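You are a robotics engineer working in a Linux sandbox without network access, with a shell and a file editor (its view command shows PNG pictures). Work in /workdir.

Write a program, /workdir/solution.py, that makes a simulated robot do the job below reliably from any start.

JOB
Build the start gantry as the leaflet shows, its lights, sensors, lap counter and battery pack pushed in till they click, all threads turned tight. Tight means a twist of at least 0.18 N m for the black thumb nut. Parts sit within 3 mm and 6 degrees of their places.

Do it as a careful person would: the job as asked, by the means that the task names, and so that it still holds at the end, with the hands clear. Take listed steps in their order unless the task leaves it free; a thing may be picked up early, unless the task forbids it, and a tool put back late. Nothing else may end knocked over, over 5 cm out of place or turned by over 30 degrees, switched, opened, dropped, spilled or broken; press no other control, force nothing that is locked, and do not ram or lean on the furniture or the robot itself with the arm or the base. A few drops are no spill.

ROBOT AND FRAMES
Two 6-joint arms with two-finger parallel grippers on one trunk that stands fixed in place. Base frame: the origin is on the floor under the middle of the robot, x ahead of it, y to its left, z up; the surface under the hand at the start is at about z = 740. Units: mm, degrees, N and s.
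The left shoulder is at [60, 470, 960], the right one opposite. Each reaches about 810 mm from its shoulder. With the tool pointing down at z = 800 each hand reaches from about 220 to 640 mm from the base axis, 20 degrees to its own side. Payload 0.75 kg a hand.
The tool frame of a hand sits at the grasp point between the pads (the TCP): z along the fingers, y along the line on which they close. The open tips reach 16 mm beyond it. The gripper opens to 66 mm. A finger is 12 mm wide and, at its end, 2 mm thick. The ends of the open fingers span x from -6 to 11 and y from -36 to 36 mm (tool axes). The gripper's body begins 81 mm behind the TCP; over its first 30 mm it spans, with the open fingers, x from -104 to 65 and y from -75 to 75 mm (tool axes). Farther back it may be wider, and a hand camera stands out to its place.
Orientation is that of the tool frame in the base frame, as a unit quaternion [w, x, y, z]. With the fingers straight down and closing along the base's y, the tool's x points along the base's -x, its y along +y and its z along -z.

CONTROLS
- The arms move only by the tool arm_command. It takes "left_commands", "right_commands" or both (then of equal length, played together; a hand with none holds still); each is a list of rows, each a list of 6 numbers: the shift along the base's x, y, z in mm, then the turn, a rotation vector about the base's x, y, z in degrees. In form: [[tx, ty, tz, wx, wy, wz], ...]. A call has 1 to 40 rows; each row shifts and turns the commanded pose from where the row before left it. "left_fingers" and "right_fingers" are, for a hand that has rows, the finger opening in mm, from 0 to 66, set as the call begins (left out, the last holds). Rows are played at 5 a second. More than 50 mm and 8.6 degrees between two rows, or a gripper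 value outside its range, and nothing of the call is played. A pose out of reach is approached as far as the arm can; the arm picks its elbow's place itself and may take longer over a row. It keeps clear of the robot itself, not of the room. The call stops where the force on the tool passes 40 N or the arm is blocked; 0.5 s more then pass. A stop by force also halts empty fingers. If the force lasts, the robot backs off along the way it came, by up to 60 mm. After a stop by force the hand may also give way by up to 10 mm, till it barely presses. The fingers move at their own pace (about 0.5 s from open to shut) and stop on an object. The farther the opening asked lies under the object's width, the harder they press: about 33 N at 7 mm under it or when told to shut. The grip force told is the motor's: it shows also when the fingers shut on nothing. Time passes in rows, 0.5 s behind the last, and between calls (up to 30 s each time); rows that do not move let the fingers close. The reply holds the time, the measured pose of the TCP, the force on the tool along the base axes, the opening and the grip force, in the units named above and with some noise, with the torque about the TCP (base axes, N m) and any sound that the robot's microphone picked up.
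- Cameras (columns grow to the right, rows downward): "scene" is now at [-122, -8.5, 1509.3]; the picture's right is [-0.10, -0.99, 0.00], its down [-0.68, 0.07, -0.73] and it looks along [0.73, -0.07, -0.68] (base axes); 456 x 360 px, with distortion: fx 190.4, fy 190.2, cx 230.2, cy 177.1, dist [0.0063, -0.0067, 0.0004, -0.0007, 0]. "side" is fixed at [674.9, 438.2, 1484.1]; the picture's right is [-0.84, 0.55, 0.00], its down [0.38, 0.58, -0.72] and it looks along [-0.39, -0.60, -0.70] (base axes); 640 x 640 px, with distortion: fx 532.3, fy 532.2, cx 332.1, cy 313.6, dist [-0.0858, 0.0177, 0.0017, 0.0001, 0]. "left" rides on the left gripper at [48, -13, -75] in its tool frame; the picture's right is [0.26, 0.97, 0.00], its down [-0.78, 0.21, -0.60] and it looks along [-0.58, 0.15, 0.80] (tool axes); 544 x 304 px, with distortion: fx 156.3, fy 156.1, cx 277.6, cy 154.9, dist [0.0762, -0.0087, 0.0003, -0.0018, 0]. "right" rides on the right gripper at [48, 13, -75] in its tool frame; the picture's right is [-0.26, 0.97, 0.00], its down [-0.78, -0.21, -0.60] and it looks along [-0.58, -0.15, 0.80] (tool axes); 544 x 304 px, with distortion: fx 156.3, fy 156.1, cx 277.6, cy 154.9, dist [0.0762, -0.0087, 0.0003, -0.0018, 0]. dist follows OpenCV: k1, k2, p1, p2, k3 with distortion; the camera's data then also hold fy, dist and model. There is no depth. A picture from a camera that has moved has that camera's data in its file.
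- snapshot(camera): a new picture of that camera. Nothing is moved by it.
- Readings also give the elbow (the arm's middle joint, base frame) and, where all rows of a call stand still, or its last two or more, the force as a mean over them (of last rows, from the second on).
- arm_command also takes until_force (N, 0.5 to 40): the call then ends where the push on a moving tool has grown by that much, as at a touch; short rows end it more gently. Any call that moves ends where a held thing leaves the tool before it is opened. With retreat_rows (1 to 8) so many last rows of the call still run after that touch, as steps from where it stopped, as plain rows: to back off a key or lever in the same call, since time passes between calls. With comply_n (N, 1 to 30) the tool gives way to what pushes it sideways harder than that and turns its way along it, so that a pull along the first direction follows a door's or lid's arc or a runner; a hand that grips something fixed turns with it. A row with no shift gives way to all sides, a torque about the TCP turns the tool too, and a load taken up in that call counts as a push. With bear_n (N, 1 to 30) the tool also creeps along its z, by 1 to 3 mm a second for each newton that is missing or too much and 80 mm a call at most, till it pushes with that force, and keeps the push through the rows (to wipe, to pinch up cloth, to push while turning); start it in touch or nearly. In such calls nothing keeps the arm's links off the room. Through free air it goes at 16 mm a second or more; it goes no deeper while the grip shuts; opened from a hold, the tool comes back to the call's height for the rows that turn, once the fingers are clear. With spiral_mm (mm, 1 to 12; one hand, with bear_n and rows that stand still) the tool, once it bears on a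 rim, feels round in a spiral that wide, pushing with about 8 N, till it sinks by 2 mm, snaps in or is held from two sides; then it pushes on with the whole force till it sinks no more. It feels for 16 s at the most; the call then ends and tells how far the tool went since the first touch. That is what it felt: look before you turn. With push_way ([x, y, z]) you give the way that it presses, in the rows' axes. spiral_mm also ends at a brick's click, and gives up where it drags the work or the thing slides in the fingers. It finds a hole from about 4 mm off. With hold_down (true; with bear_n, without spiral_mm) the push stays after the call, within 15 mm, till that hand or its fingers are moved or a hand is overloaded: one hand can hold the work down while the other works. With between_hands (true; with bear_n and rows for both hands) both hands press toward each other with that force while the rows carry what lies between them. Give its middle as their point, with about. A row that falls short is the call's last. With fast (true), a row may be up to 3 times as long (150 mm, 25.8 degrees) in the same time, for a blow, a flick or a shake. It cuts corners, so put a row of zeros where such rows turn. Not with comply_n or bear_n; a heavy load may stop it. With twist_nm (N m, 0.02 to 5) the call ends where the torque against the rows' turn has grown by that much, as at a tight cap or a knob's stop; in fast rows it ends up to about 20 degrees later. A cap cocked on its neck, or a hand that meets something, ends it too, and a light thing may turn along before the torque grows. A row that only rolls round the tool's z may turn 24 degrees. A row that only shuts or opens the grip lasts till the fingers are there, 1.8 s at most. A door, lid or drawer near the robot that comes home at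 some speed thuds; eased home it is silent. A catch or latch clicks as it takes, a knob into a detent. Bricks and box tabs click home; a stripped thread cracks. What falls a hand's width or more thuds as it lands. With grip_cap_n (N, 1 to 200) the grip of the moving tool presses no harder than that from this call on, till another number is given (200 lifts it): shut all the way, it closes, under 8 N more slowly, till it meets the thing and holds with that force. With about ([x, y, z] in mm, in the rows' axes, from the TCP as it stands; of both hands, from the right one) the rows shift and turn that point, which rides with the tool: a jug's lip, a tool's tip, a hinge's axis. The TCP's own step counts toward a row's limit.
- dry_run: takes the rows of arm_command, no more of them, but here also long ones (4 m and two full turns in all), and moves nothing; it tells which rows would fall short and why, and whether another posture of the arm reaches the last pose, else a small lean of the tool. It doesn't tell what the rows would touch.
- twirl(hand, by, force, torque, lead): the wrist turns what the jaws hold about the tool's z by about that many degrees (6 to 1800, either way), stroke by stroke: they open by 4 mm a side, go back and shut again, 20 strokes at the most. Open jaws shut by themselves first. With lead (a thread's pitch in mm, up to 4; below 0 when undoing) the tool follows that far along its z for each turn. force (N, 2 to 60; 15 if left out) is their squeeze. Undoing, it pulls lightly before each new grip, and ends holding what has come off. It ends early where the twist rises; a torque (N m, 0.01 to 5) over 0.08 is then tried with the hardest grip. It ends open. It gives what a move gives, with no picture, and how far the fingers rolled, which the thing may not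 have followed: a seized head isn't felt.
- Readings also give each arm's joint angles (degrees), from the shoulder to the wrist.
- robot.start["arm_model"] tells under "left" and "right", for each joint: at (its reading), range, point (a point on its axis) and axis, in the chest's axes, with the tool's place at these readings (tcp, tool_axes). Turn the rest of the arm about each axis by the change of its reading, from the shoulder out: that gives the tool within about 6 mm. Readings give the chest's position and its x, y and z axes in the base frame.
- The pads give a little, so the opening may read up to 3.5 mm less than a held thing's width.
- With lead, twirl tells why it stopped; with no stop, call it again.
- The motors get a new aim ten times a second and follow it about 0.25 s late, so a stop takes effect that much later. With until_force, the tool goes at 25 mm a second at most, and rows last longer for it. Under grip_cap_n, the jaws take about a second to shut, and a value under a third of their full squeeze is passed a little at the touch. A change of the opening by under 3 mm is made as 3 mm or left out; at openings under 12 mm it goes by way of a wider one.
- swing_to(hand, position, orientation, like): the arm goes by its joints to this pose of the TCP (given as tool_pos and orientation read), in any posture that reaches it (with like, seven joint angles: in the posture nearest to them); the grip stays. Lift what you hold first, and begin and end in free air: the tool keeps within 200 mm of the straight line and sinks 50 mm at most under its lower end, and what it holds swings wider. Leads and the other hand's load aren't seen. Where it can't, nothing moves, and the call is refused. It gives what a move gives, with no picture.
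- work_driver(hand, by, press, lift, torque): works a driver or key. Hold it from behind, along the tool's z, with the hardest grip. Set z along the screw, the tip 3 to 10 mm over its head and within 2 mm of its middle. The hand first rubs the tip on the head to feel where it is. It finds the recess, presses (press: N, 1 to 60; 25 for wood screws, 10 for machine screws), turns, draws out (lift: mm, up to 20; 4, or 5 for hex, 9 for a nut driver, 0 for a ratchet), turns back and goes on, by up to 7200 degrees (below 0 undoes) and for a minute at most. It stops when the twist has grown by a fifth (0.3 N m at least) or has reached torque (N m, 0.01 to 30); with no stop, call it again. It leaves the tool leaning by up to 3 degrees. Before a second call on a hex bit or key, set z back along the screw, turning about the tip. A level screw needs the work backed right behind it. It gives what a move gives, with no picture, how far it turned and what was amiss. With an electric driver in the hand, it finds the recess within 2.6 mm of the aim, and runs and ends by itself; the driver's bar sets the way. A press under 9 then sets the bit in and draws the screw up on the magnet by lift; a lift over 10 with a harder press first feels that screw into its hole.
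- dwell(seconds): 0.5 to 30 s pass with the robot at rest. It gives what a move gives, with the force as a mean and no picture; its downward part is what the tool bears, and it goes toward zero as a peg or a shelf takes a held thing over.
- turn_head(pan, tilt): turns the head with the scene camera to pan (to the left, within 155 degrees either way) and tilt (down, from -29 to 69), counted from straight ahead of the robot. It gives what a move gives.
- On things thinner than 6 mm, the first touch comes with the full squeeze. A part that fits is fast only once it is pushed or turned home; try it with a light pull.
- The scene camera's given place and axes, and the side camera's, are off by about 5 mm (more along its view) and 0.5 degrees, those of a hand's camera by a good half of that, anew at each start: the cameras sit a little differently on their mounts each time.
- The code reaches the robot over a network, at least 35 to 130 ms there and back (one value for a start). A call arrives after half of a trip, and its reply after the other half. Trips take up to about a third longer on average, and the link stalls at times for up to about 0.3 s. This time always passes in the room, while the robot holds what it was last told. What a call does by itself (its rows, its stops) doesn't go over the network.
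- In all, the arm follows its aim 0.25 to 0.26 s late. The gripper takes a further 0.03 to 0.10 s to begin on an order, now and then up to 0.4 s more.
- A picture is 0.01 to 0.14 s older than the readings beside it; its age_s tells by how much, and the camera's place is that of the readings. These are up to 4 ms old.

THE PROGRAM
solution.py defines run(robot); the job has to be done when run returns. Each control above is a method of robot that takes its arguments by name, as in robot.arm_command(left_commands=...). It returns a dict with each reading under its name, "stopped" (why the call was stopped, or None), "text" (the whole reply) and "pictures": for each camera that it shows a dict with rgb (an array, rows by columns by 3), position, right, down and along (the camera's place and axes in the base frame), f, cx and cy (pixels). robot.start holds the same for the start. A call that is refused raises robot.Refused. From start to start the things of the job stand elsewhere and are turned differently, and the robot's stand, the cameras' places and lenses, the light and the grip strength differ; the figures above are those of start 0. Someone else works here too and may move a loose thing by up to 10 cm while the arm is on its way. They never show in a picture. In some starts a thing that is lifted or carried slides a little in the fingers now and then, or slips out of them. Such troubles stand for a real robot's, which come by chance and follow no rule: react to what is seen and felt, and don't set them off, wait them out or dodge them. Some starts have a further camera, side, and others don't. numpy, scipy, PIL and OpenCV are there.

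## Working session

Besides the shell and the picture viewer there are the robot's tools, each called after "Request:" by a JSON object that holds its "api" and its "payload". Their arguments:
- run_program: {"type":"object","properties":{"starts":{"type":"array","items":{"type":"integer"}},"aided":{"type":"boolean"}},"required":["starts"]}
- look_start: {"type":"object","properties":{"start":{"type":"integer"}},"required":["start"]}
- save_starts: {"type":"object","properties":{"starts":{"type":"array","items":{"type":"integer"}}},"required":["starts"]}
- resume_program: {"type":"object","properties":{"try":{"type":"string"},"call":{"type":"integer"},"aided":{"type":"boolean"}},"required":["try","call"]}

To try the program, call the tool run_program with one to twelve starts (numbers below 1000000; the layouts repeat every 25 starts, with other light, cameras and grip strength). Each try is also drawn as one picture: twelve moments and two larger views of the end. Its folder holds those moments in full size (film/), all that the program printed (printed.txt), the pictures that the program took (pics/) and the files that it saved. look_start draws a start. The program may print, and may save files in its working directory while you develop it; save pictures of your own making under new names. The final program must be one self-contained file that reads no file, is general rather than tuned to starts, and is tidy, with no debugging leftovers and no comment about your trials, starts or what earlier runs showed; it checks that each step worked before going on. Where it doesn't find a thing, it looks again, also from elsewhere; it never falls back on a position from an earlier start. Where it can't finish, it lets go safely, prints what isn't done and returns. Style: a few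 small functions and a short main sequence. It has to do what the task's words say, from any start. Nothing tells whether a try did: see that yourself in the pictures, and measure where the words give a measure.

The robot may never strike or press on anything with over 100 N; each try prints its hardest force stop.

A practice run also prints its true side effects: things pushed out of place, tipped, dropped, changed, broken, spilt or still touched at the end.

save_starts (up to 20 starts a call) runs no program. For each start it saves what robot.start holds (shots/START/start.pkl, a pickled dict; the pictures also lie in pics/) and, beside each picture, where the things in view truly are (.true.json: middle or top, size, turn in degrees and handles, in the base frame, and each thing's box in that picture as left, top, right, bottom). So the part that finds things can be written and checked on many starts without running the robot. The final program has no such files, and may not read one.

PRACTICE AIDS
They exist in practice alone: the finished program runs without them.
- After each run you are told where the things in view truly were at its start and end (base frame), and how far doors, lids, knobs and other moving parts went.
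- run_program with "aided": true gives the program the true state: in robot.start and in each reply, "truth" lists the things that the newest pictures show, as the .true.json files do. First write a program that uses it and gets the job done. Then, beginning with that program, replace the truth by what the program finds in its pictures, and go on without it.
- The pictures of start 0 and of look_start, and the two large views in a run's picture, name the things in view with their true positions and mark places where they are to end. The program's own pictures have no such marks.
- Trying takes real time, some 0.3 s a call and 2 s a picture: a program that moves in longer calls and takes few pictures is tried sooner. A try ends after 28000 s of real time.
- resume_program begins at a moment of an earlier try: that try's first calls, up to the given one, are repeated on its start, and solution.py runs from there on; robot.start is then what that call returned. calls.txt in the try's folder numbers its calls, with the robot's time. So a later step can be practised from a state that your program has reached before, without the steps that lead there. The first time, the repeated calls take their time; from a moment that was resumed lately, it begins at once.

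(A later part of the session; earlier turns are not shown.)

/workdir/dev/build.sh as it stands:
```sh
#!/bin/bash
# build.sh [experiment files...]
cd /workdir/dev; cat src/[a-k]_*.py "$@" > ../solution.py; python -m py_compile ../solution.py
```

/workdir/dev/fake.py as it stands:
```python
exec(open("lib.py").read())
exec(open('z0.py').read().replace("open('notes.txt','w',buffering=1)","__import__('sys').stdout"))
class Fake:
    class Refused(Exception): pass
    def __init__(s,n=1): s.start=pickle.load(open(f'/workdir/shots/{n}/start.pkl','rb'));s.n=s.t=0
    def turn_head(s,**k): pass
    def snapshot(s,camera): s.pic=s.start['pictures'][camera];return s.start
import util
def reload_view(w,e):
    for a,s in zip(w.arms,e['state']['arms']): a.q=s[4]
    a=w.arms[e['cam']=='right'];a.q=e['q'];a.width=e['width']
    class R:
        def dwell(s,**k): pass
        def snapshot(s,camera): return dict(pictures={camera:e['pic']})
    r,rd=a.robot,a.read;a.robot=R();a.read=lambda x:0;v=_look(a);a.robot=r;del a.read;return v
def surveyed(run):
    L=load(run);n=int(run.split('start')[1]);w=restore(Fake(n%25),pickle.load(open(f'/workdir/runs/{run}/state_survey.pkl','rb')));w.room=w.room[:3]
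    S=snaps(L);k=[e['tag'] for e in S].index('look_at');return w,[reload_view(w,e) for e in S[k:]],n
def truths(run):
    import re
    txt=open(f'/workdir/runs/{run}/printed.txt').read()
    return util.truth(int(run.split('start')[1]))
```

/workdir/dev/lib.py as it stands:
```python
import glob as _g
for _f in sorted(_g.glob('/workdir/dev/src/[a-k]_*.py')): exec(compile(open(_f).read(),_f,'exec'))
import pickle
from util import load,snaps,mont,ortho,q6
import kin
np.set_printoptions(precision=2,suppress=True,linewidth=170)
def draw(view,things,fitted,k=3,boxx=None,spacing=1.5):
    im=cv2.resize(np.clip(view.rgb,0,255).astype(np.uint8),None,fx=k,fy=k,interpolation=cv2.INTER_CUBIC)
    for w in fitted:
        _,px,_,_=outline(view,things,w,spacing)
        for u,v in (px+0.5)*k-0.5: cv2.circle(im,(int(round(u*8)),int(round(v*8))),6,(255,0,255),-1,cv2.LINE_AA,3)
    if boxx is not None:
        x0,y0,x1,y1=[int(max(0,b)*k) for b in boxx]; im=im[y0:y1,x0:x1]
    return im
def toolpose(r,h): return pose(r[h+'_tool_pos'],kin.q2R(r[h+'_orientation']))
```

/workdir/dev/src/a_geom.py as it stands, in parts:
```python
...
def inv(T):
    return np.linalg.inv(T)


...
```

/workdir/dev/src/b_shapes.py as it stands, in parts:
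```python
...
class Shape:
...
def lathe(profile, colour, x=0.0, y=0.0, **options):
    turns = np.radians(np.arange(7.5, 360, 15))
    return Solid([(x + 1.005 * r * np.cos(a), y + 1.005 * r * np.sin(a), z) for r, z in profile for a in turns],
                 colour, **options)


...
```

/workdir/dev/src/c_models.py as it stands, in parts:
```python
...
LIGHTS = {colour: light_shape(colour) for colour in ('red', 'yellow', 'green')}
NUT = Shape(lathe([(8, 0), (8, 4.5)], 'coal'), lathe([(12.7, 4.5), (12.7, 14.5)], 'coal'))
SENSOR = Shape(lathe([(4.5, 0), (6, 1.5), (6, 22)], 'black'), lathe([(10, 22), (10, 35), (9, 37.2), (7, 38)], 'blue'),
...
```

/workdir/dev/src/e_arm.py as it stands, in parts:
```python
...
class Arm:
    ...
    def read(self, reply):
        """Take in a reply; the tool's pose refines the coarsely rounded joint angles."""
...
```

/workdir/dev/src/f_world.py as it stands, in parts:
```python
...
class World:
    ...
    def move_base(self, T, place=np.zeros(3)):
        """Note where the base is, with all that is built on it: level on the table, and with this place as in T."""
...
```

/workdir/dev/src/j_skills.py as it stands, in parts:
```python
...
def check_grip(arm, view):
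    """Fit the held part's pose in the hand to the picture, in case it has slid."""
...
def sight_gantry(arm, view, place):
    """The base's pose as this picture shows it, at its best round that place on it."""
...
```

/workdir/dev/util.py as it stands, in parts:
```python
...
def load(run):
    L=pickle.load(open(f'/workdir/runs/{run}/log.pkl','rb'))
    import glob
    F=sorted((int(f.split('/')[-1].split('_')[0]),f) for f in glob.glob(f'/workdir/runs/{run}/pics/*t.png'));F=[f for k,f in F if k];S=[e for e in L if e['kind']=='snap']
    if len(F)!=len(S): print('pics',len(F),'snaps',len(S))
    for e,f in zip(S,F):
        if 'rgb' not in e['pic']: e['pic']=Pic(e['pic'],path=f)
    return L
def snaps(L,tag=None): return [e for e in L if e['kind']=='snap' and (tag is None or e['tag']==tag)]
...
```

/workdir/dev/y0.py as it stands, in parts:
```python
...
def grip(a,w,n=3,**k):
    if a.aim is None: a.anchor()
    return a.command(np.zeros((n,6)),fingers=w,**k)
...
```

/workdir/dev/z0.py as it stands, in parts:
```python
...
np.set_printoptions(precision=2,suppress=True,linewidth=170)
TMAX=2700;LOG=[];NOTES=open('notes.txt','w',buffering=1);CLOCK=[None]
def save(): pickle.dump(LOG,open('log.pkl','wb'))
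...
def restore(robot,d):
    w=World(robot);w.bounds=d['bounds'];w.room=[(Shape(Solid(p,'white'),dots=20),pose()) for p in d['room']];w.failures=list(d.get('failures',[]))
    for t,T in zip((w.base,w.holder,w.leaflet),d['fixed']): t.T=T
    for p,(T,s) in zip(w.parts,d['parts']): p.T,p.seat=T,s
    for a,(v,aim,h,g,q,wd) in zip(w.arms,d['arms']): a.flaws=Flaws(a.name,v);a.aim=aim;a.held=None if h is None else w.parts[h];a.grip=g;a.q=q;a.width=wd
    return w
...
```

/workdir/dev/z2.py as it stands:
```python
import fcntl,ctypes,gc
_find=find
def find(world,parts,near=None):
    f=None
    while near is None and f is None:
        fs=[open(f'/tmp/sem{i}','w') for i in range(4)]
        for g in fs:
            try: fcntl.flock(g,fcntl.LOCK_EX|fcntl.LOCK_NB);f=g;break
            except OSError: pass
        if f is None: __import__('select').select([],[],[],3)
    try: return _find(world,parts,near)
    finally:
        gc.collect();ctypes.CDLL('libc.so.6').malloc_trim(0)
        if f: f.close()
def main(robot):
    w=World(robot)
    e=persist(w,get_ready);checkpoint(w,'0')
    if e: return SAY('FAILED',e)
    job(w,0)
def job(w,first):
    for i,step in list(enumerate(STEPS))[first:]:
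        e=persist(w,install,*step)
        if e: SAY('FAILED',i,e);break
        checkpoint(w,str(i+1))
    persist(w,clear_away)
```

```bash
cd /workdir/dev; cat > t57.py <<'E'
exec(open("fake.py").read())
import sys
def NOTE(*a): pass
cases=[]
for run in sys.argv[1:]:
    L=load(run);S=snaps(L);n=int(run.split('start')[1]);last=None
    for e in S:
        a=e['state']['arms'][e['cam']=='right']
        if e['tag']=='take_aim' and a[2] is not None and a[2]>=10 and last!=a[2]:
            last=a[2];w=restore(Fake(n%25),e['state']);v=reload_view(w,e);arm=w.arms[e['cam']=='right']
            t=[x for x in e['truth'] if 'nut' in x['name']];t=max(t,key=lambda x:x['centre'][2])
            cases.append((w,v,arm,arm.grip.copy(),t['centre'][2]-7.25,e['seat'],w.base.T.copy()))
print(len(cases))
for r,z0,z1,rf in [(12.85,4.5,14.5,8),(12.7,4.5,14.5,8),(13,4.5,14.5,8),(12.85,5,14.5,8),(12.85,4.5,14,8),(12.85,4.5,15,8),(12.85,4,14.5,8),(12.85,5,15,8),(12.7,5,15,8)]:
    sh=Shape(lathe([(rf,0),(rf,z0)],'coal'),lathe([(r,z0),(r,z1)],'coal'));o=[]
    for w,v,arm,g,z,seat,B in cases:
        arm.held.shape=sh;arm.grip=g.copy();w.move_base(B);check_grip(arm,v);check_grip(arm,v)
        G=sight_gantry(arm,v,seat[:3,3]);o.append((arm.held.quality,(inv(G)@arm.held.T)[2,3]+740-z))
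    o=np.array(o);print(r,z0,z1,o.mean(0).round(2),o.std(0).round(2),o[:,0].min().round(2))
E
python t57.py $(cd ../runs; ls -d 024_* 025_* | grep -v 141)
```

```text
pics 54 snaps 53
21Traceback (most recent call last):
  File "/workdir/dev/t57.py", line 18, in <module>
    G=sight_gantry(arm,v,seat[:3,3]);o.append((arm.held.quality,(inv(G)@arm.held.T)[2,3]+740-z))
  File "/workdir/dev/src/j_skills.py", line 170, in sight_gantry
    raise Lost(world.base)
Lost: the base is not where it was
```

```bash
cd /workdir/dev; python t57.py $(cd ../runs; ls -d 024_* | grep -v 141)
```

```text
19
12.85 4.5 14.5 [ 0.8  -1.16] [0.05 0.73] 0.66
12.7 4.5 14.5 [ 0.81 -0.26] [0.05 0.8 ] 0.7
13 4.5 14.5 [ 0.81 -2.03] [0.05 0.67] 0.67
12.85 5 14.5 [ 0.81 -0.96] [0.05 0.61] 0.66
12.85 4.5 14 [ 0.82 -0.48] [0.05 0.62] 0.66
12.85 4.5 15 [ 0.81 -1.84] [0.04 0.86] 0.73
12.85 4 14.5 [ 0.81 -1.36] [0.04 0.85] 0.68
12.85 5 15 [ 0.81 -1.65] [0.05 0.75] 0.67
12.7 5 15 [ 0.81 -0.76] [0.05 0.79] 0.68
```

```bash
cd /workdir/dev; sed -i "s/lathe(\[(12.7, 4.5), (12.7, 14.5)\], 'coal')/lathe([(12.8, 4.5), (12.8, 14)], 'coal')/" src/c_models.py; sed -i 's/TMAX=2700/TMAX=3000/' z0.py; ./build.sh z0.py z2.py; du -sh /workdir/runs; df -h /workdir | tail -1
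```

```text
1.5G	/workdir/runs
/dev/vda        252G  3.1G   79G   4% /
```

Request:
{"api": "run_program", "payload": {"starts": [150,151,152,153,154,155,156,157,162,164,166,169], "aided": true}}

```text
start 150: the program ran to its end; ended at 1938 s after 941 calls; force stops 0; side effects: none; picture: runs/026_start150/film.png
truly, at the start (base frame, mm): gantry beam middle [324.0, -45.0, 748.0], turned -92.0 degrees; gantry post middle [398.0, 12.0, 793.0], turned -108.0 degrees; gantry post middle [487.0, 140.0, 793.0], turned -100.0 degrees; black thumb nut middle [363.0, 184.0, 747.0], turned 1.0 degrees; black thumb nut middle [420.0, 96.0, 747.0], turned -172.0 degrees; lane sensor middle [512.0, -538.0, 750.0], turned 150.0 degrees; lane sensor middle [347.0, -271.0, 750.0], turned 15.0 degrees; red start light middle [401.0, -483.0, 752.0], turned -39.0 degrees; yellow start light middle [288.0, -489.0, 752.0], turned -80.0 degrees; green start light middle [512.0, -477.0, 752.0], turned -106.0 degrees; lap counter middle [456.0, -482.0, 749.0], turned 10.0 degrees; battery pack middle [529.0, -362.0, 749.0], turned 173.0 degrees; start line base middle [485.0, -115.0, 753.0], turned -90.0 degrees; leaflet middle [673.0, -361.0, 873.0], turned -87.0 degrees
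truly, at the end (base frame, mm): gantry beam middle [510.0, -115.0, 834.0], turned -90.0 degrees; gantry post middle [509.0, -265.0, 799.0], turned 178.0 degrees; gantry post middle [510.0, 35.0, 799.0], turned -2.0 degrees; black thumb nut middle [509.0, -265.0, 849.0], turned -124.0 degrees; black thumb nut middle [510.0, 35.0, 849.0], turned 167.0 degrees; lane sensor middle [510.0, -27.0, 839.0], turned -165.0 degrees; lane sensor middle [510.0, -203.0, 839.0], turned 120.0 degrees; red start light middle [510.0, -75.0, 851.0], turned 151.0 degrees; yellow start light middle [510.0, -115.0, 851.0], turned -166.0 degrees; green start light middle [510.0, -155.0, 851.0], turned -167.0 degrees; lap counter middle [452.0, 25.0, 770.0], turned -90.0 degrees; battery pack middle [451.0, -262.0, 771.0], turned 89.0 degrees

start 151: the program ran to its end; ended at 1931 s after 913 calls; force stops 0; side effects: none; picture: runs/026_start151/film.png
truly, at the start (base frame, mm): gantry beam middle [262.0, -22.0, 748.0], turned -85.0 degrees; gantry post middle [401.0, 189.0, 793.0], turned -120.0 degrees; gantry post middle [451.0, 249.0, 793.0], turned -108.0 degrees; black thumb nut middle [395.0, 322.0, 747.0], turned 41.0 degrees; black thumb nut middle [268.0, 300.0, 747.0], turned 126.0 degrees; lane sensor middle [378.0, -431.0, 750.0], turned -69.0 degrees; lane sensor middle [254.0, -433.0, 750.0], turned 68.0 degrees; red start light middle [429.0, -453.0, 752.0], turned 144.0 degrees; yellow start light middle [487.0, -337.0, 752.0], turned 139.0 degrees; green start light middle [267.0, -325.0, 752.0], turned 122.0 degrees; lap counter middle [428.0, -314.0, 769.0], turned -90.0 degrees; battery pack middle [269.0, -245.0, 749.0], turned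 -24.0 degrees; start line base middle [435.0, -65.0, 753.0], turned -90.0 degrees; leaflet middle [626.0, -285.0, 873.0], turned -90.0 degrees
truly, at the end (base frame, mm): gantry beam middle [461.0, -64.0, 834.0], turned -90.0 degrees; gantry post middle [461.0, -214.0, 799.0], turned -92.0 degrees; gantry post middle [461.0, 86.0, 799.0], turned -1.0 degrees; black thumb nut middle [461.0, 86.0, 849.0], turned 99.0 degrees; black thumb nut middle [461.0, -214.0, 849.0], turned 94.0 degrees; lane sensor middle [461.0, -152.0, 839.0], turned 175.0 degrees; lane sensor middle [460.0, 24.0, 839.0], turned -147.0 degrees; red start light middle [461.0, -24.0, 851.0], turned -123.0 degrees; yellow start light middle [461.0, -64.0, 851.0], turned -174.0 degrees; green start light middle [461.0, -104.0, 851.0], turned -162.0 degrees; lap counter middle [403.0, 76.0, 770.0], turned -89.0 degrees; battery pack middle [403.0, -212.0, 770.0], turned 90.0 degrees; leaflet middle [626.0, -285.0, 873.0], turned -90.0 degrees
truly, parts that move: pedal bin lid turns from 0 (shut) to 94 (open) degrees: -0 at the start, -0 to -0 on the way, -0 at the end
** TROUBLE the thumb nut is not where it was 470.5

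start 152: the program ran to its end; ended at 1924 s after 892 calls; force stops 0; side effects: none; picture: runs/026_start152/film.png
truly, at the start (base frame, mm): gantry beam middle [329.0, -67.0, 748.0], turned -89.0 degrees; gantry post middle [398.0, 145.0, 793.0], turned -77.0 degrees; gantry post middle [353.0, 245.0, 793.0], turned -63.0 degrees; black thumb nut middle [533.0, 174.0, 747.0], turned 93.0 degrees; black thumb nut middle [289.0, 262.0, 747.0], turned 54.0 degrees; lane sensor middle [473.0, -452.0, 750.0], turned 115.0 degrees; lane sensor middle [273.0, -334.0, 750.0], turned 171.0 degrees; red start light middle [235.0, -198.0, 752.0], turned 162.0 degrees; yellow start light middle [356.0, -477.0, 752.0], turned 158.0 degrees; green start light middle [406.0, -468.0, 752.0], turned -19.0 degrees; lap counter middle [283.0, -441.0, 763.0], turned 94.0 degrees; battery pack middle [250.0, -243.0, 749.0], turned -90.0 degrees; start line base middle [435.0, -65.0, 753.0], turned -90.0 degrees; leaflet middle [633.0, -178.0, 873.0], turned -91.0 degrees
truly, at the end (base frame, mm): gantry beam middle [461.0, -65.0, 834.0], turned -90.0 degrees; gantry post middle [460.0, 85.0, 799.0], turned -1.0 degrees; gantry post middle [461.0, -214.0, 799.0], turned -90.0 degrees; black thumb nut middle [460.0, 85.0, 849.0], turned -165.0 degrees; black thumb nut middle [461.0, -214.0, 849.0], turned 150.0 degrees; lane sensor middle [461.0, 23.0, 839.0], turned -167.0 degrees; lane sensor middle [461.0, -153.0, 839.0], turned 164.0 degrees; red start light middle [461.0, -25.0, 851.0], turned 153.0 degrees; yellow start light middle [461.0, -65.0, 851.0], turned -170.0 degrees; green start light middle [461.0, -105.0, 851.0], turned -153.0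 degrees; lap counter middle [402.0, 75.0, 770.0], turned -90.0 degrees; battery pack middle [402.0, -213.0, 770.0], turned 89.0 degrees
** TROUBLE the lane sensor is not where it was 1339.8

start 153: the program ran to its end; ended at 1997 s after 992 calls; force stops 0; side effects: none; picture: runs/026_start153/film.png
truly, at the start (base frame, mm): gantry beam middle [422.0, 3.0, 748.0], turned -84.0 degrees; gantry post middle [576.0, 206.0, 793.0], turned -109.0 degrees; gantry post middle [486.0, 279.0, 793.0], turned -79.0 degrees; black thumb nut middle [373.0, 210.0, 747.0], turned 112.0 degrees; black thumb nut middle [375.0, 317.0, 747.0], turned 83.0 degrees; lane sensor middle [333.0, -360.0, 750.0], turned 103.0 degrees; lane sensor middle [504.0, -330.0, 763.0], turned -113.0 degrees; red start light middle [439.0, -452.0, 752.0], turned -20.0 degrees; yellow start light middle [361.0, -453.0, 752.0], turned -31.0 degrees; green start light middle [338.0, -228.0, 752.0], turned -155.0 degrees; lap counter middle [596.0, -309.0, 749.0], turned 98.0 degrees; battery pack middle [360.0, -100.0, 749.0], turned -80.0 degrees; start line base middle [535.0, -65.0, 753.0], turned -90.0 degrees; leaflet middle [734.0, -277.0, 873.0], turned -88.0 degrees
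truly, at the end (base frame, mm): gantry beam middle [555.0, -69.0, 834.0], turned -92.0 degrees; gantry post middle [549.0, -219.0, 799.0], turned -93.0 degrees; gantry post middle [560.0, 81.0, 799.0], turned 177.0 degrees; black thumb nut middle [549.0, -219.0, 849.0], turned 66.0 degrees; black thumb nut middle [560.0, 81.0, 849.0], turned 34.0 degrees; lane sensor middle [552.0, -157.0, 839.0], turned 160.0 degrees; lane sensor middle [557.0, 19.0, 839.0], turned -159.0 degrees; red start light middle [556.0, -29.0, 851.0], turned -179.0 degrees; yellow start light middle [555.0, -69.0, 851.0], turned -154.0 degrees; green start light middle [554.0, -109.0, 851.0], turned 177.0 degrees; lap counter middle [502.0, 73.0, 770.0], turned -93.0 degrees; battery pack middle [492.0, -215.0, 770.0], turned 88.0 degrees
truly, parts that move: pedal bin lid turns from 0 (shut) to 94 (open) degrees: -0 at the start, -0 to -0 on the way, -0 at the end
** not home -0.76 1434.6
** not home -1.56 1446.3
** not home 7.70 1890.6
** not home 6.14 1901.3

start 154: the program ran to its end; ended at 2188 s after 1058 calls; force stops 0; side effects: none; picture: runs/026_start154/film.png
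truly, at the start (base frame, mm): gantry beam middle [260.0, -31.0, 748.0], turned -94.0 degrees; gantry post middle [486.0, 139.0, 793.0], turned -89.0 degrees; gantry post middle [540.0, 220.0, 793.0], turned -67.0 degrees; black thumb nut middle [300.0, 253.0, 747.0], turned 134.0 degrees; black thumb nut middle [528.0, 293.0, 747.0], turned -153.0 degrees; lane sensor middle [325.0, -61.0, 750.0], turned 147.0 degrees; lane sensor middle [418.0, -504.0, 750.0], turned -74.0 degrees; red start light middle [263.0, -508.0, 752.0], turned -170.0 degrees; yellow start light middle [456.0, -438.0, 752.0], turned -43.0 degrees; green start light middle [427.0, -305.0, 766.0], turned 27.0 degrees; lap counter middle [244.0, -326.0, 749.0], turned 57.0 degrees; battery pack middle [294.0, -466.0, 749.0], turned -89.0 degrees; leaflet middle [604.0, -294.0, 873.0], turned -89.0 degrees; start line base middle [435.0, -65.0, 753.0], turned -90.0 degrees
truly, at the end (base frame, mm): gantry beam middle [461.0, -65.0, 834.0], turned -90.0 degrees; gantry post middle [461.0, 85.0, 799.0], turned 180.0 degrees; gantry post middle [462.0, -215.0, 799.0], turned 89.0 degrees; black thumb nut middle [462.0, -215.0, 849.0], turned 59.0 degrees; black thumb nut middle [461.0, 85.0, 849.0], turned 130.0 degrees; lane sensor middle [462.0, -153.0, 839.0], turned 177.0 degrees; lane sensor middle [461.0, 23.0, 839.0], turned -165.0 degrees; red start light middle [461.0, -25.0, 851.0], turned -170.0 degrees; yellow start light middle [461.0, -65.0, 851.0], turned 171.0 degrees; green start light middle [462.0, -105.0, 851.0], turned -56.0 degrees; lap counter middle [403.0, 75.0, 770.0], turned -89.0 degrees; battery pack middle [404.0, -213.0, 770.0], turned 90.0 degrees; leaflet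 middle [606.0, -295.0, 873.0], turned -90.0 degrees
truly, parts that move: pedal bin lid turns from 0 (shut) to 94 (open) degrees: -0 at the start, -0 to -0 on the way, -0 at the end
** TROUBLE a place is out of reach 531.3
** not home -12.63 1909.5
** not home -11.95 1923.4
** not home -12.69 1943.1
** not home -13.31 1957.4
** TROUBLE the battery pack does not go home 1960.1
** not home -13.95 1990.6
** not home -14.23 2005.2
** not home -14.45 2027.7
** not home -15.18 2042.2
** TROUBLE the battery pack does not go home 2044.8
** TROUBLE the battery pack is not where it was 2088.3

start 155: the program ran to its end; ended at 1735 s after 770 calls; force stops 0; side effects: none; picture: runs/026_start155/film.png
truly, at the start (base frame, mm): gantry beam middle [312.0, -76.0, 748.0], turned -100.0 degrees; gantry post middle [315.0, 157.0, 793.0], turned -130.0 degrees; gantry post middle [354.0, 230.0, 793.0], turned -75.0 degrees; black thumb nut middle [525.0, 134.0, 747.0], turned -130.0 degrees; black thumb nut middle [415.0, 163.0, 747.0], turned 131.0 degrees; lane sensor middle [235.0, -300.0, 750.0], turned -163.0 degrees; lane sensor middle [344.0, -439.0, 749.0], turned -123.0 degrees; red start light middle [401.0, -430.0, 752.0], turned -73.0 degrees; yellow start light middle [446.0, -443.0, 752.0], turned -118.0 degrees; green start light middle [273.0, -341.0, 752.0], turned 160.0 degrees; lap counter middle [428.0, -314.0, 769.0], turned -90.0 degrees; battery pack middle [369.0, -492.0, 749.0], turned 81.0 degrees; start line base middle [435.0, -65.0, 753.0], turned -90.0 degrees; leaflet middle [627.0, -289.0, 873.0], turned -88.0 degrees
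truly, at the end (base frame, mm): gantry beam middle [461.0, -65.0, 834.0], turned -90.0 degrees; gantry post middle [461.0, -215.0, 799.0], turned -90.0 degrees; gantry post middle [460.0, 85.0, 799.0], turned 89.0 degrees; black thumb nut middle [461.0, -215.0, 849.0], turned 151.0 degrees; black thumb nut middle [460.0, 85.0, 849.0], turned -127.0 degrees; lane sensor middle [461.0, 23.0, 839.0], turned -162.0 degrees; lane sensor middle [461.0, -153.0, 839.0], turned 84.0 degrees; red start light middle [461.0, -25.0, 851.0], turned 160.0 degrees; yellow start light middle [461.0, -65.0, 851.0], turned 165.0 degrees; green start light middle [461.0, -105.0, 851.0], turned 170.0 degrees; lap counter middle [402.0, 75.0, 770.0], turned -90.0 degrees; battery pack middle [402.0, -213.0, 770.0], turned 90.0 degrees; leaflet middle [627.0, -289.0, 873.0], turned -88.0 degrees
** TROUBLE the beam is not where it was 384.2

start 156: the program ran to its end; ended at 1914 s after 863 calls; force stops 0; side effects: none; picture: runs/026_start156/film.png
truly, at the start (base frame, mm): gantry beam middle [321.0, -87.0, 748.0], turned -98.0 degrees; gantry post middle [540.0, 123.0, 793.0], turned -57.0 degrees; gantry post middle [421.0, 258.0, 793.0], turned -80.0 degrees; black thumb nut middle [373.0, 190.0, 747.0], turned -92.0 degrees; black thumb nut middle [335.0, 281.0, 747.0], turned 11.0 degrees; lane sensor middle [269.0, -317.0, 750.0], turned -46.0 degrees; lane sensor middle [237.0, -120.0, 750.0], turned 61.0 degrees; red start light middle [276.0, -470.0, 752.0], turned 44.0 degrees; yellow start light middle [252.0, -230.0, 752.0], turned 162.0 degrees; green start light middle [470.0, -274.0, 752.0], turned 60.0 degrees; lap counter middle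 [489.0, -375.0, 749.0], turned -119.0 degrees; battery pack middle [241.0, -435.0, 749.0], turned 117.0 degrees; start line base middle [435.0, -65.0, 753.0], turned -90.0 degrees; leaflet middle [634.0, -246.0, 873.0], turned -91.0 degrees
truly, at the end (base frame, mm): gantry beam middle [461.0, -65.0, 834.0], turned -90.0 degrees; gantry post middle [460.0, -215.0, 799.0], turned 0.0 degrees; gantry post middle [460.0, 84.0, 799.0], turned -1.0 degrees; black thumb nut middle [460.0, 84.0, 849.0], turned -80.0 degrees; black thumb nut middle [460.0, -215.0, 849.0], turned -121.0 degrees; lane sensor middle [461.0, 23.0, 839.0], turned -168.0 degrees; lane sensor middle [461.0, -153.0, 839.0], turned -166.0 degrees; red start light middle [461.0, -25.0, 851.0], turned -168.0 degrees; yellow start light middle [461.0, -65.0, 851.0], turned 157.0 degrees; green start light middle [461.0, -105.0, 851.0], turned 157.0 degrees; lap counter middle [403.0, 75.0, 770.0], turned -90.0 degrees; battery pack middle [402.0, -213.0, 770.0], turned 90.0 degrees
truly, parts that move: pedal bin lid turns from 0 (shut) to 94 (open) degrees: -0 at the start, -0 to -0 on the way, -0 at the end
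** not home 4.48 283.1

start 157: the program ran to its end; ended at 2269 s after 1048 calls; force stops 0; side effects: none; picture: runs/026_start157/film.png
truly, at the start (base frame, mm): gantry beam middle [228.0, 22.0, 748.0], turned -96.0 degrees; gantry post middle [497.0, 102.0, 793.0], turned -96.0 degrees; gantry post middle [417.0, 285.0, 793.0], turned -57.0 degrees; black thumb nut middle [328.0, 148.0, 747.0], turned 42.0 degrees; black thumb nut middle [341.0, 246.0, 747.0], turned -122.0 degrees; lane sensor middle [267.0, -188.0, 750.0], turned -21.0 degrees; lane sensor middle [443.0, -407.0, 750.0], turned -129.0 degrees; yellow start light middle [205.0, -352.0, 752.0], turned 180.0 degrees; green start light middle [328.0, -438.0, 752.0], turned -117.0 degrees; lap counter middle [421.0, -287.0, 752.0], turned 103.0 degrees; battery pack middle [369.0, -487.0, 749.0], turned -40.0 degrees; start line base middle [385.0, -65.0, 753.0], turned -90.0 degrees; leaflet middle [582.0, -293.0, 873.0], turned -89.0 degrees
truly, at the end (base frame, mm): gantry beam middle [414.0, -63.0, 834.0], turned -88.0 degrees; gantry post middle [408.0, 86.0, 799.0], turned -89.0 degrees; gantry post middle [420.0, -213.0, 799.0], turned -89.0 degrees; black thumb nut middle [420.0, -213.0, 849.0], turned -24.0 degrees; black thumb nut middle [408.0, 86.0, 849.0], turned 90.0 degrees; lane sensor middle [418.0, -151.0, 839.0], turned -147.0 degrees; lane sensor middle [410.0, 25.0, 839.0], turned -176.0 degrees; red start light middle [412.0, -23.0, 851.0], turned 157.0 degrees; yellow start light middle [414.0, -63.0, 851.0], turned -83.0 degrees; green start light middle [416.0, -103.0, 851.0], turned -138.0 degrees; lap counter middle [351.0, 74.0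, 770.0], turned -88.0 degrees; battery pack middle [362.0, -214.0, 770.0], turned 93.0 degrees; leaflet middle [582.0, -293.0, 873.0], turned -89.0 degrees
truly, parts that move: pedal bin lid turns from 0 (shut) to 94 (open) degrees: -0 at the start, -0 to -0 on the way, -0 at the end
** TROUBLE the lane sensor is not where it was 1386.2
** TROUBLE the yellow light is not where it was 1601.5
** TROUBLE the green light is not where it was 1761.7
** TROUBLE the lap counter is not where it was 1963.6

start 162: the program ran to its end; ended at 1996 s after 945 calls; force stops 0; side effects: none; picture: runs/026_start162/film.png
truly, at the start (base frame, mm): gantry beam middle [319.0, -95.0, 748.0], turned -99.0 degrees; gantry post middle [333.0, 189.0, 793.0], turned -75.0 degrees; gantry post middle [484.0, 201.0, 793.0], turned -82.0 degrees; black thumb nut middle [395.0, 221.0, 747.0], turned -108.0 degrees; black thumb nut middle [445.0, 273.0, 747.0], turned -27.0 degrees; lane sensor middle [291.0, 107.0, 750.0], turned 164.0 degrees; lane sensor middle [385.0, -489.0, 750.0], turned -137.0 degrees; red start light middle [269.0, -411.0, 752.0], turned 157.0 degrees; yellow start light middle [439.0, -479.0, 752.0], turned 87.0 degrees; green start light middle [277.0, -308.0, 752.0], turned 73.0 degrees; lap counter middle [405.0, -336.0, 766.0], turned -90.0 degrees; battery pack middle [486.0, -309.0, 749.0], turned 33.0 degrees; start line base middle [435.0, -65.0, 753.0], turned -90.0 degrees; leaflet middle [626.0, -285.0, 873.0], turned -90.0 degrees
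truly, at the end (base frame, mm): gantry beam middle [459.0, -62.0, 834.0], turned -89.0 degrees; gantry post middle [457.0, 87.0, 799.0], turned -1.0 degrees; gantry post middle [460.0, -213.0, 799.0], turned 179.0 degrees; black thumb nut middle [460.0, -213.0, 849.0], turned 15.0 degrees; black thumb nut middle [457.0, 87.0, 849.0], turned -152.0 degrees; lane sensor middle [459.0, 25.0, 839.0], turned 169.0 degrees; lane sensor middle [460.0, -150.0, 839.0], turned -178.0 degrees; red start light middle [459.0, -22.0, 851.0], turned -135.0 degrees; yellow start light middle [459.0, -62.0, 851.0], turned 177.0 degrees; green start light middle [460.0, -102.0, 851.0], turned -150.0 degrees; lap counter middle [400.0, 77.0, 770.0], turned -89.0 degrees; battery pack middle [403.0, -211.0, 770.0], turned 90.0 degrees; leaflet middle [626.0, -285.0, 873.0], turned -90.0 degrees
truly, parts that move: pedal bin lid turns from 0 (shut) to 94 (open) degrees: -0 at the start, -0 to -0 on the way, -0 at the end

start 164: the program ran to its end; ended at 2070 s after 990 calls; force stops 0; side effects: none; picture: runs/026_start164/film.png
truly, at the start (base frame, mm): gantry beam middle [342.0, -20.0, 748.0], turned -96.0 degrees; gantry post middle [597.0, 137.0, 793.0], turned -118.0 degrees; gantry post middle [498.0, 264.0, 793.0], turned -101.0 degrees; black thumb nut middle [298.0, 226.0, 747.0], turned 133.0 degrees; black thumb nut middle [489.0, 146.0, 747.0], turned 6.0 degrees; lane sensor middle [319.0, -412.0, 750.0], turned -20.0 degrees; lane sensor middle [492.0, -473.0, 750.0], turned 142.0 degrees; red start light middle [464.0, -263.0, 752.0], turned 93.0 degrees; yellow start light middle [522.0, -321.0, 752.0], turned 1.0 degrees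; green start light middle [309.0, -328.0, 752.0], turned 118.0 degrees; lap counter middle [297.0, -256.0, 749.0], turned -170.0 degrees; battery pack middle [424.0, -478.0, 749.0], turned 7.0 degrees; leaflet middle [668.0, -272.0, 873.0], turned -90.0 degrees; start line base middle [485.0, -65.0, 753.0], turned -90.0 degrees
truly, at the end (base frame, mm): gantry beam middle [511.0, -64.0, 834.0], turned -90.0 degrees; gantry post middle [510.0, -215.0, 799.0], turned -2.0 degrees; gantry post middle [511.0, 85.0, 799.0], turned -1.0 degrees; black thumb nut middle [510.0, -215.0, 849.0], turned -152.0 degrees; black thumb nut middle [511.0, 85.0, 849.0], turned 14.0 degrees; lane sensor middle [511.0, -152.0, 839.0], turned 136.0 degrees; lane sensor middle [511.0, 24.0, 839.0], turned -166.0 degrees; red start light middle [511.0, -24.0, 851.0], turned 139.0 degrees; yellow start light middle [511.0, -64.0, 851.0], turned 165.0 degrees; green start light middle [511.0, -104.0, 851.0], turned 170.0 degrees; lap counter middle [453.0, 75.0, 770.0], turned -90.0 degrees; battery pack middle [452.0, -213.0, 770.0], turned 90.0 degrees
truly, parts that move: pedal bin lid turns from 0 (shut) to 94 (open) degrees: -0 at the start, -0 to -0 on the way, -0 at the end
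** TROUBLE the thumb nut is not where it was 998.0
** not home 9.19 1912.2
** not home 8.24 1927.0

start 166: the program ran to its end; ended at 2210 s after 1110 calls; force stops 0; side effects: none; picture: runs/026_start166/film.png
truly, at the start (base frame, mm): gantry beam middle [328.0, 33.0, 748.0], turned -96.0 degrees; gantry post middle [546.0, 197.0, 793.0], turned -58.0 degrees; gantry post middle [417.0, 269.0, 793.0], turned -93.0 degrees; black thumb nut middle [582.0, 149.0, 747.0], turned -92.0 degrees; black thumb nut middle [335.0, 245.0, 747.0], turned -179.0 degrees; lane sensor middle [255.0, -151.0, 750.0], turned 17.0 degrees; lane sensor middle [265.0, -270.0, 750.0], turned 48.0 degrees; red start light middle [425.0, -450.0, 752.0], turned -35.0 degrees; yellow start light middle [444.0, -357.0, 756.0], turned -41.0 degrees; green start light middle [375.0, -369.0, 773.0], turned -125.0 degrees; lap counter middle [469.0, -284.0, 752.0], turned -158.0 degrees; battery pack middle [492.0, -380.0, 749.0], turned 169.0 degrees; leaflet middle [626.0, -285.0, 873.0], turned -90.0 degrees; start line base middle [435.0, -65.0, 753.0], turned -90.0 degrees
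truly, at the end (base frame, mm): gantry beam middle [462.0, -64.0, 834.0], turned -89.0 degrees; gantry post middle [464.0, -213.0, 799.0], turned -1.0 degrees; gantry post middle [461.0, 86.0, 799.0], turned -1.0 degrees; black thumb nut middle [464.0, -213.0, 849.0], turned 49.0 degrees; black thumb nut middle [461.0, 86.0, 849.0], turned 89.0 degrees; lane sensor middle [464.0, -152.0, 839.0], turned -132.0 degrees; lane sensor middle [461.0, 24.0, 839.0], turned -151.0 degrees; red start light middle [462.0, -24.0, 851.0], turned 168.0 degrees; yellow start light middle [462.0, -64.0, 851.0], turned 178.0 degrees; green start light middle [463.0, -104.0, 851.0], turned -122.0 degrees; lap counter middle [403.0, 76.0, 770.0], turned -89.0 degrees; battery pack middle [406.0, -212.0, 770.0], turned 90.0 degrees; leaflet middle [626.0, -285.0, 873.0], turned -90.0 degrees
truly, parts that move: pedal bin lid turns from 0 (shut) to 94 (open) degrees: -0 at the start, -0 to -0 on the way, -0 at the end
** TROUBLE the thumb nut is not where it was 475.1
** TROUBLE the thumb nut does not get tight 952.1
** TROUBLE the lap counter is not where it was 1849.2

start 169: the program ran to its end; ended at 2240 s after 1072 calls; force stops 0; side effects: none; picture: runs/026_start169/film.png
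truly, at the start (base frame, mm): gantry beam middle [433.0, -27.0, 748.0], turned 91.0 degrees; gantry post middle [524.0, 158.0, 793.0], turned -95.0 degrees; gantry post middle [647.0, 226.0, 793.0], turned -67.0 degrees; black thumb nut middle [470.0, 323.0, 747.0], turned 67.0 degrees; black thumb nut middle [369.0, 28.0, 747.0], turned -148.0 degrees; lane sensor middle [332.0, -35.0, 750.0], turned 174.0 degrees; lane sensor middle [343.0, -79.0, 750.0], turned 19.0 degrees; red start light middle [589.0, -419.0, 752.0], turned -110.0 degrees; yellow start light middle [538.0, -261.0, 752.0], turned 75.0 degrees; green start light middle [474.0, -426.0, 752.0], turned -69.0 degrees; lap counter middle [432.0, -491.0, 749.0], turned -96.0 degrees; battery pack middle [350.0, -238.0, 749.0], turned 103.0 degrees; start line base middle [535.0, -65.0, 753.0], turned -90.0 degrees; leaflet middle [732.0, -294.0, 873.0], turned -90.0 degrees
truly, at the end (base frame, mm): gantry beam middle [561.0, -64.0, 834.0], turned -90.0 degrees; gantry post middle [560.0, 85.0, 799.0], turned -2.0 degrees; gantry post middle [561.0, -215.0, 799.0], turned 89.0 degrees; black thumb nut middle [561.0, -215.0, 849.0], turned -37.0 degrees; black thumb nut middle [560.0, 85.0, 849.0], turned -36.0 degrees; lane sensor middle [561.0, -152.0, 839.0], turned -177.0 degrees; lane sensor middle [560.0, 24.0, 839.0], turned 174.0 degrees; red start light middle [560.0, -24.0, 851.0], turned -108.0 degrees; yellow start light middle [561.0, -64.0, 851.0], turned -55.0 degrees; green start light middle [561.0, -104.0, 851.0], turned -168.0 degrees; lap counter middle [503.0, 75.0, 770.0], turned -90.0 degrees; battery pack middle [503.0, -213.0, 770.0], turned 90.0 degrees
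truly, parts that move: pedal bin lid turns from 0 (shut) to 94 (open) degrees: -0 at the start, -0 to -0 on the way, -0 at the end
```

```bash
cd /workdir/dev; wc -l src/*.py; ls /workdir/runs | tail -30; cat build.sh; cat z0.py; cat z2.py
```

```text
   78 src/a_geom.py
  113 src/b_shapes.py
  105 src/c_models.py
  249 src/d_vision.py
  173 src/e_arm.py
  188 src/f_world.py
  138 src/g_look.py
  208 src/h_find.py
  120 src/i_plan.py
  393 src/j_skills.py
  114 src/k_main.py
 1879 total
023_start133
023_start134
023_start135
023_start136
023_start137
023_start138
024_start139
024_start140
024_start141
024_start142
024_start143
024_start144
024_start145
024_start146
024_start147
024_start148
024_start149
025_start145
026_start150
026_start151
026_start152
026_start153
026_start154
026_start155
026_start156
026_start157
026_start162
026_start164
026_start166
026_start169
#!/bin/bash
# build.sh [experiment files...]
cd /workdir/dev; cat src/[a-k]_*.py "$@" > ../solution.py; python -m py_compile ../solution.py

import pickle,time,os,traceback
np.set_printoptions(precision=2,suppress=True,linewidth=170)
TMAX=3000;LOG=[];NOTES=open('notes.txt','w',buffering=1);CLOCK=[None]
def save(): pickle.dump(LOG,open('log.pkl','wb'))
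def state(w):
    return dict(bounds=w.bounds,room=w.room and [s.points for s,_ in w.room],fixed=[t.T for t in(w.base,w.holder,w.leaflet)],parts=[(p.T,p.seat) for p in w.parts],
      arms=[(a.flaws.values,a.aim,None if a.held is None else w.parts.index(a.held),a.grip,a.q,a.width) for a in w.arms],failures=list(w.failures))
def restore(robot,d):
    w=World(robot);w.bounds=d['bounds'];w.room=[(Shape(Solid(p,'white'),dots=20),pose()) for p in d['room']];w.failures=list(d.get('failures',[]))
    for t,T in zip((w.base,w.holder,w.leaflet),d['fixed']): t.T=T
    for p,(T,s) in zip(w.parts,d['parts']): p.T,p.seat=T,s
    for a,(v,aim,h,g,q,wd) in zip(w.arms,d['arms']): a.flaws=Flaws(a.name,v);a.aim=aim;a.held=None if h is None else w.parts[h];a.grip=g;a.q=q;a.width=wd
    return w
class Spy:
    def __init__(s,r): s.r,s.start,s.Refused,s.n,s.t=r,r.start,r.Refused,0,0;CLOCK[0]=s
    def __getattr__(s,k):
        def f(**kw):
            s.n+=1;o=getattr(s.r,k)(**kw);s.t=o.get('t',s.t)
            if s.t>TMAX: raise RuntimeError('time cap')
            if k=='snapshot': s.pic=o['pictures'][kw['camera']];s.truth=o.get('truth');kw['camera']=='scene' and LOG.append(dict(kind='scene',pic=s.pic))
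            elif k!='dry_run':
                for l in o['text'].split('\n'):
                    if not l.startswith(('left_','right_','t:','chest','head','truth')) and l.strip() and 'joints allow' not in l and 'stops so far' not in l: NOTE('      ||',l[:160])
            return o
        return f
_look=look
def look(arm):
    v=_look(arm);v.index=sum(e['kind']=='snap' for e in LOG);f=__import__('sys')._getframe(1);tag=f.f_code.co_name
    if tag not in('look_at','calibrate'): NOTE(' #',v.index,'call',arm.robot.n,'t',arm.robot.t)
    LOG.append(dict(kind='snap',cam=arm.name,tag=tag,pic={k:x for k,x in arm.robot.pic.items() if k!='rgb'},call=arm.robot.n,q=arm.q,width=arm.width,state=state(arm.world),t=arm.robot.t,truth=arm.robot.truth,seat=f.f_locals.get('seat')));return v
_cmd=Arm.command
def _logged(a,rows,**k):
    q0,aim=a.q,a.aim
    try: return _cmd(a,rows,**k)
    finally:
        if aim is not None:
            for row in np.asarray(rows,float): aim=nudged(aim,row)
        by=[f.name for f in traceback.extract_stack()[-5:-1]]
        LOG.append(dict(kind='cmd',arm=a.name,q0=q0,q=a.q,aim=aim,n=len(rows),F=a.force,M=a.moment,stop=a.aim is None,k=k,t=a.robot.t,w=a.width,call=a.robot.n,by=by))
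        if aim is not None and ('travel' in by or 'glide' in by):
            d=difference(chain(a.side,a.eased(a.q))[0][0],aim)
            if np.linalg.norm(d[:3])>25: NOTE('      * lag',a.name,d,a.q.round(),'t',a.robot.t)
Arm.command=_logged
def checkpoint(w,name):
    pickle.dump(state(w),open(f'state_{name}.pkl','wb'));NOTE('CHECKPOINT',name,'call',w.robot.n,'t',w.robot.t,'cpu %.0f'%time.process_time());save()
def run(robot):
    try: main(Spy(robot))
    except Exception: NOTES.write(traceback.format_exc());print(traceback.format_exc()[-600:])
    finally: save()
def NOTE(*a):
    s=' '.join(str('%.2f'%x if isinstance(x,(float,np.floating)) else np.round(x,1).tolist() if isinstance(x,np.ndarray) else x) for x in a)
    NOTES.write(s+'\n')
    if s.startswith('**'): print(s[:90],CLOCK[0] and CLOCK[0].t)
def SAY(*a): NOTE('**',*a)
import fcntl,ctypes,gc
_find=find
def find(world,parts,near=None):
    f=None
    while near is None and f is None:
        fs=[open(f'/tmp/sem{i}','w') for i in range(4)]
        for g in fs:
            try: fcntl.flock(g,fcntl.LOCK_EX|fcntl.LOCK_NB);f=g;break
            except OSError: pass
        if f is None: __import__('select').select([],[],[],3)
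    try: return _find(world,parts,near)
    finally:
        gc.collect();ctypes.CDLL('libc.so.6').malloc_trim(0)
        if f: f.close()
def main(robot):
    w=World(robot)
    e=persist(w,get_ready);checkpoint(w,'0')
    if e: return SAY('FAILED',e)
    job(w,0)
def job(w,first):
    for i,step in list(enumerate(STEPS))[first:]:
        e=persist(w,install,*step)
        if e: SAY('FAILED',i,e);break
        checkpoint(w,str(i+1))
    persist(w,clear_away)
```

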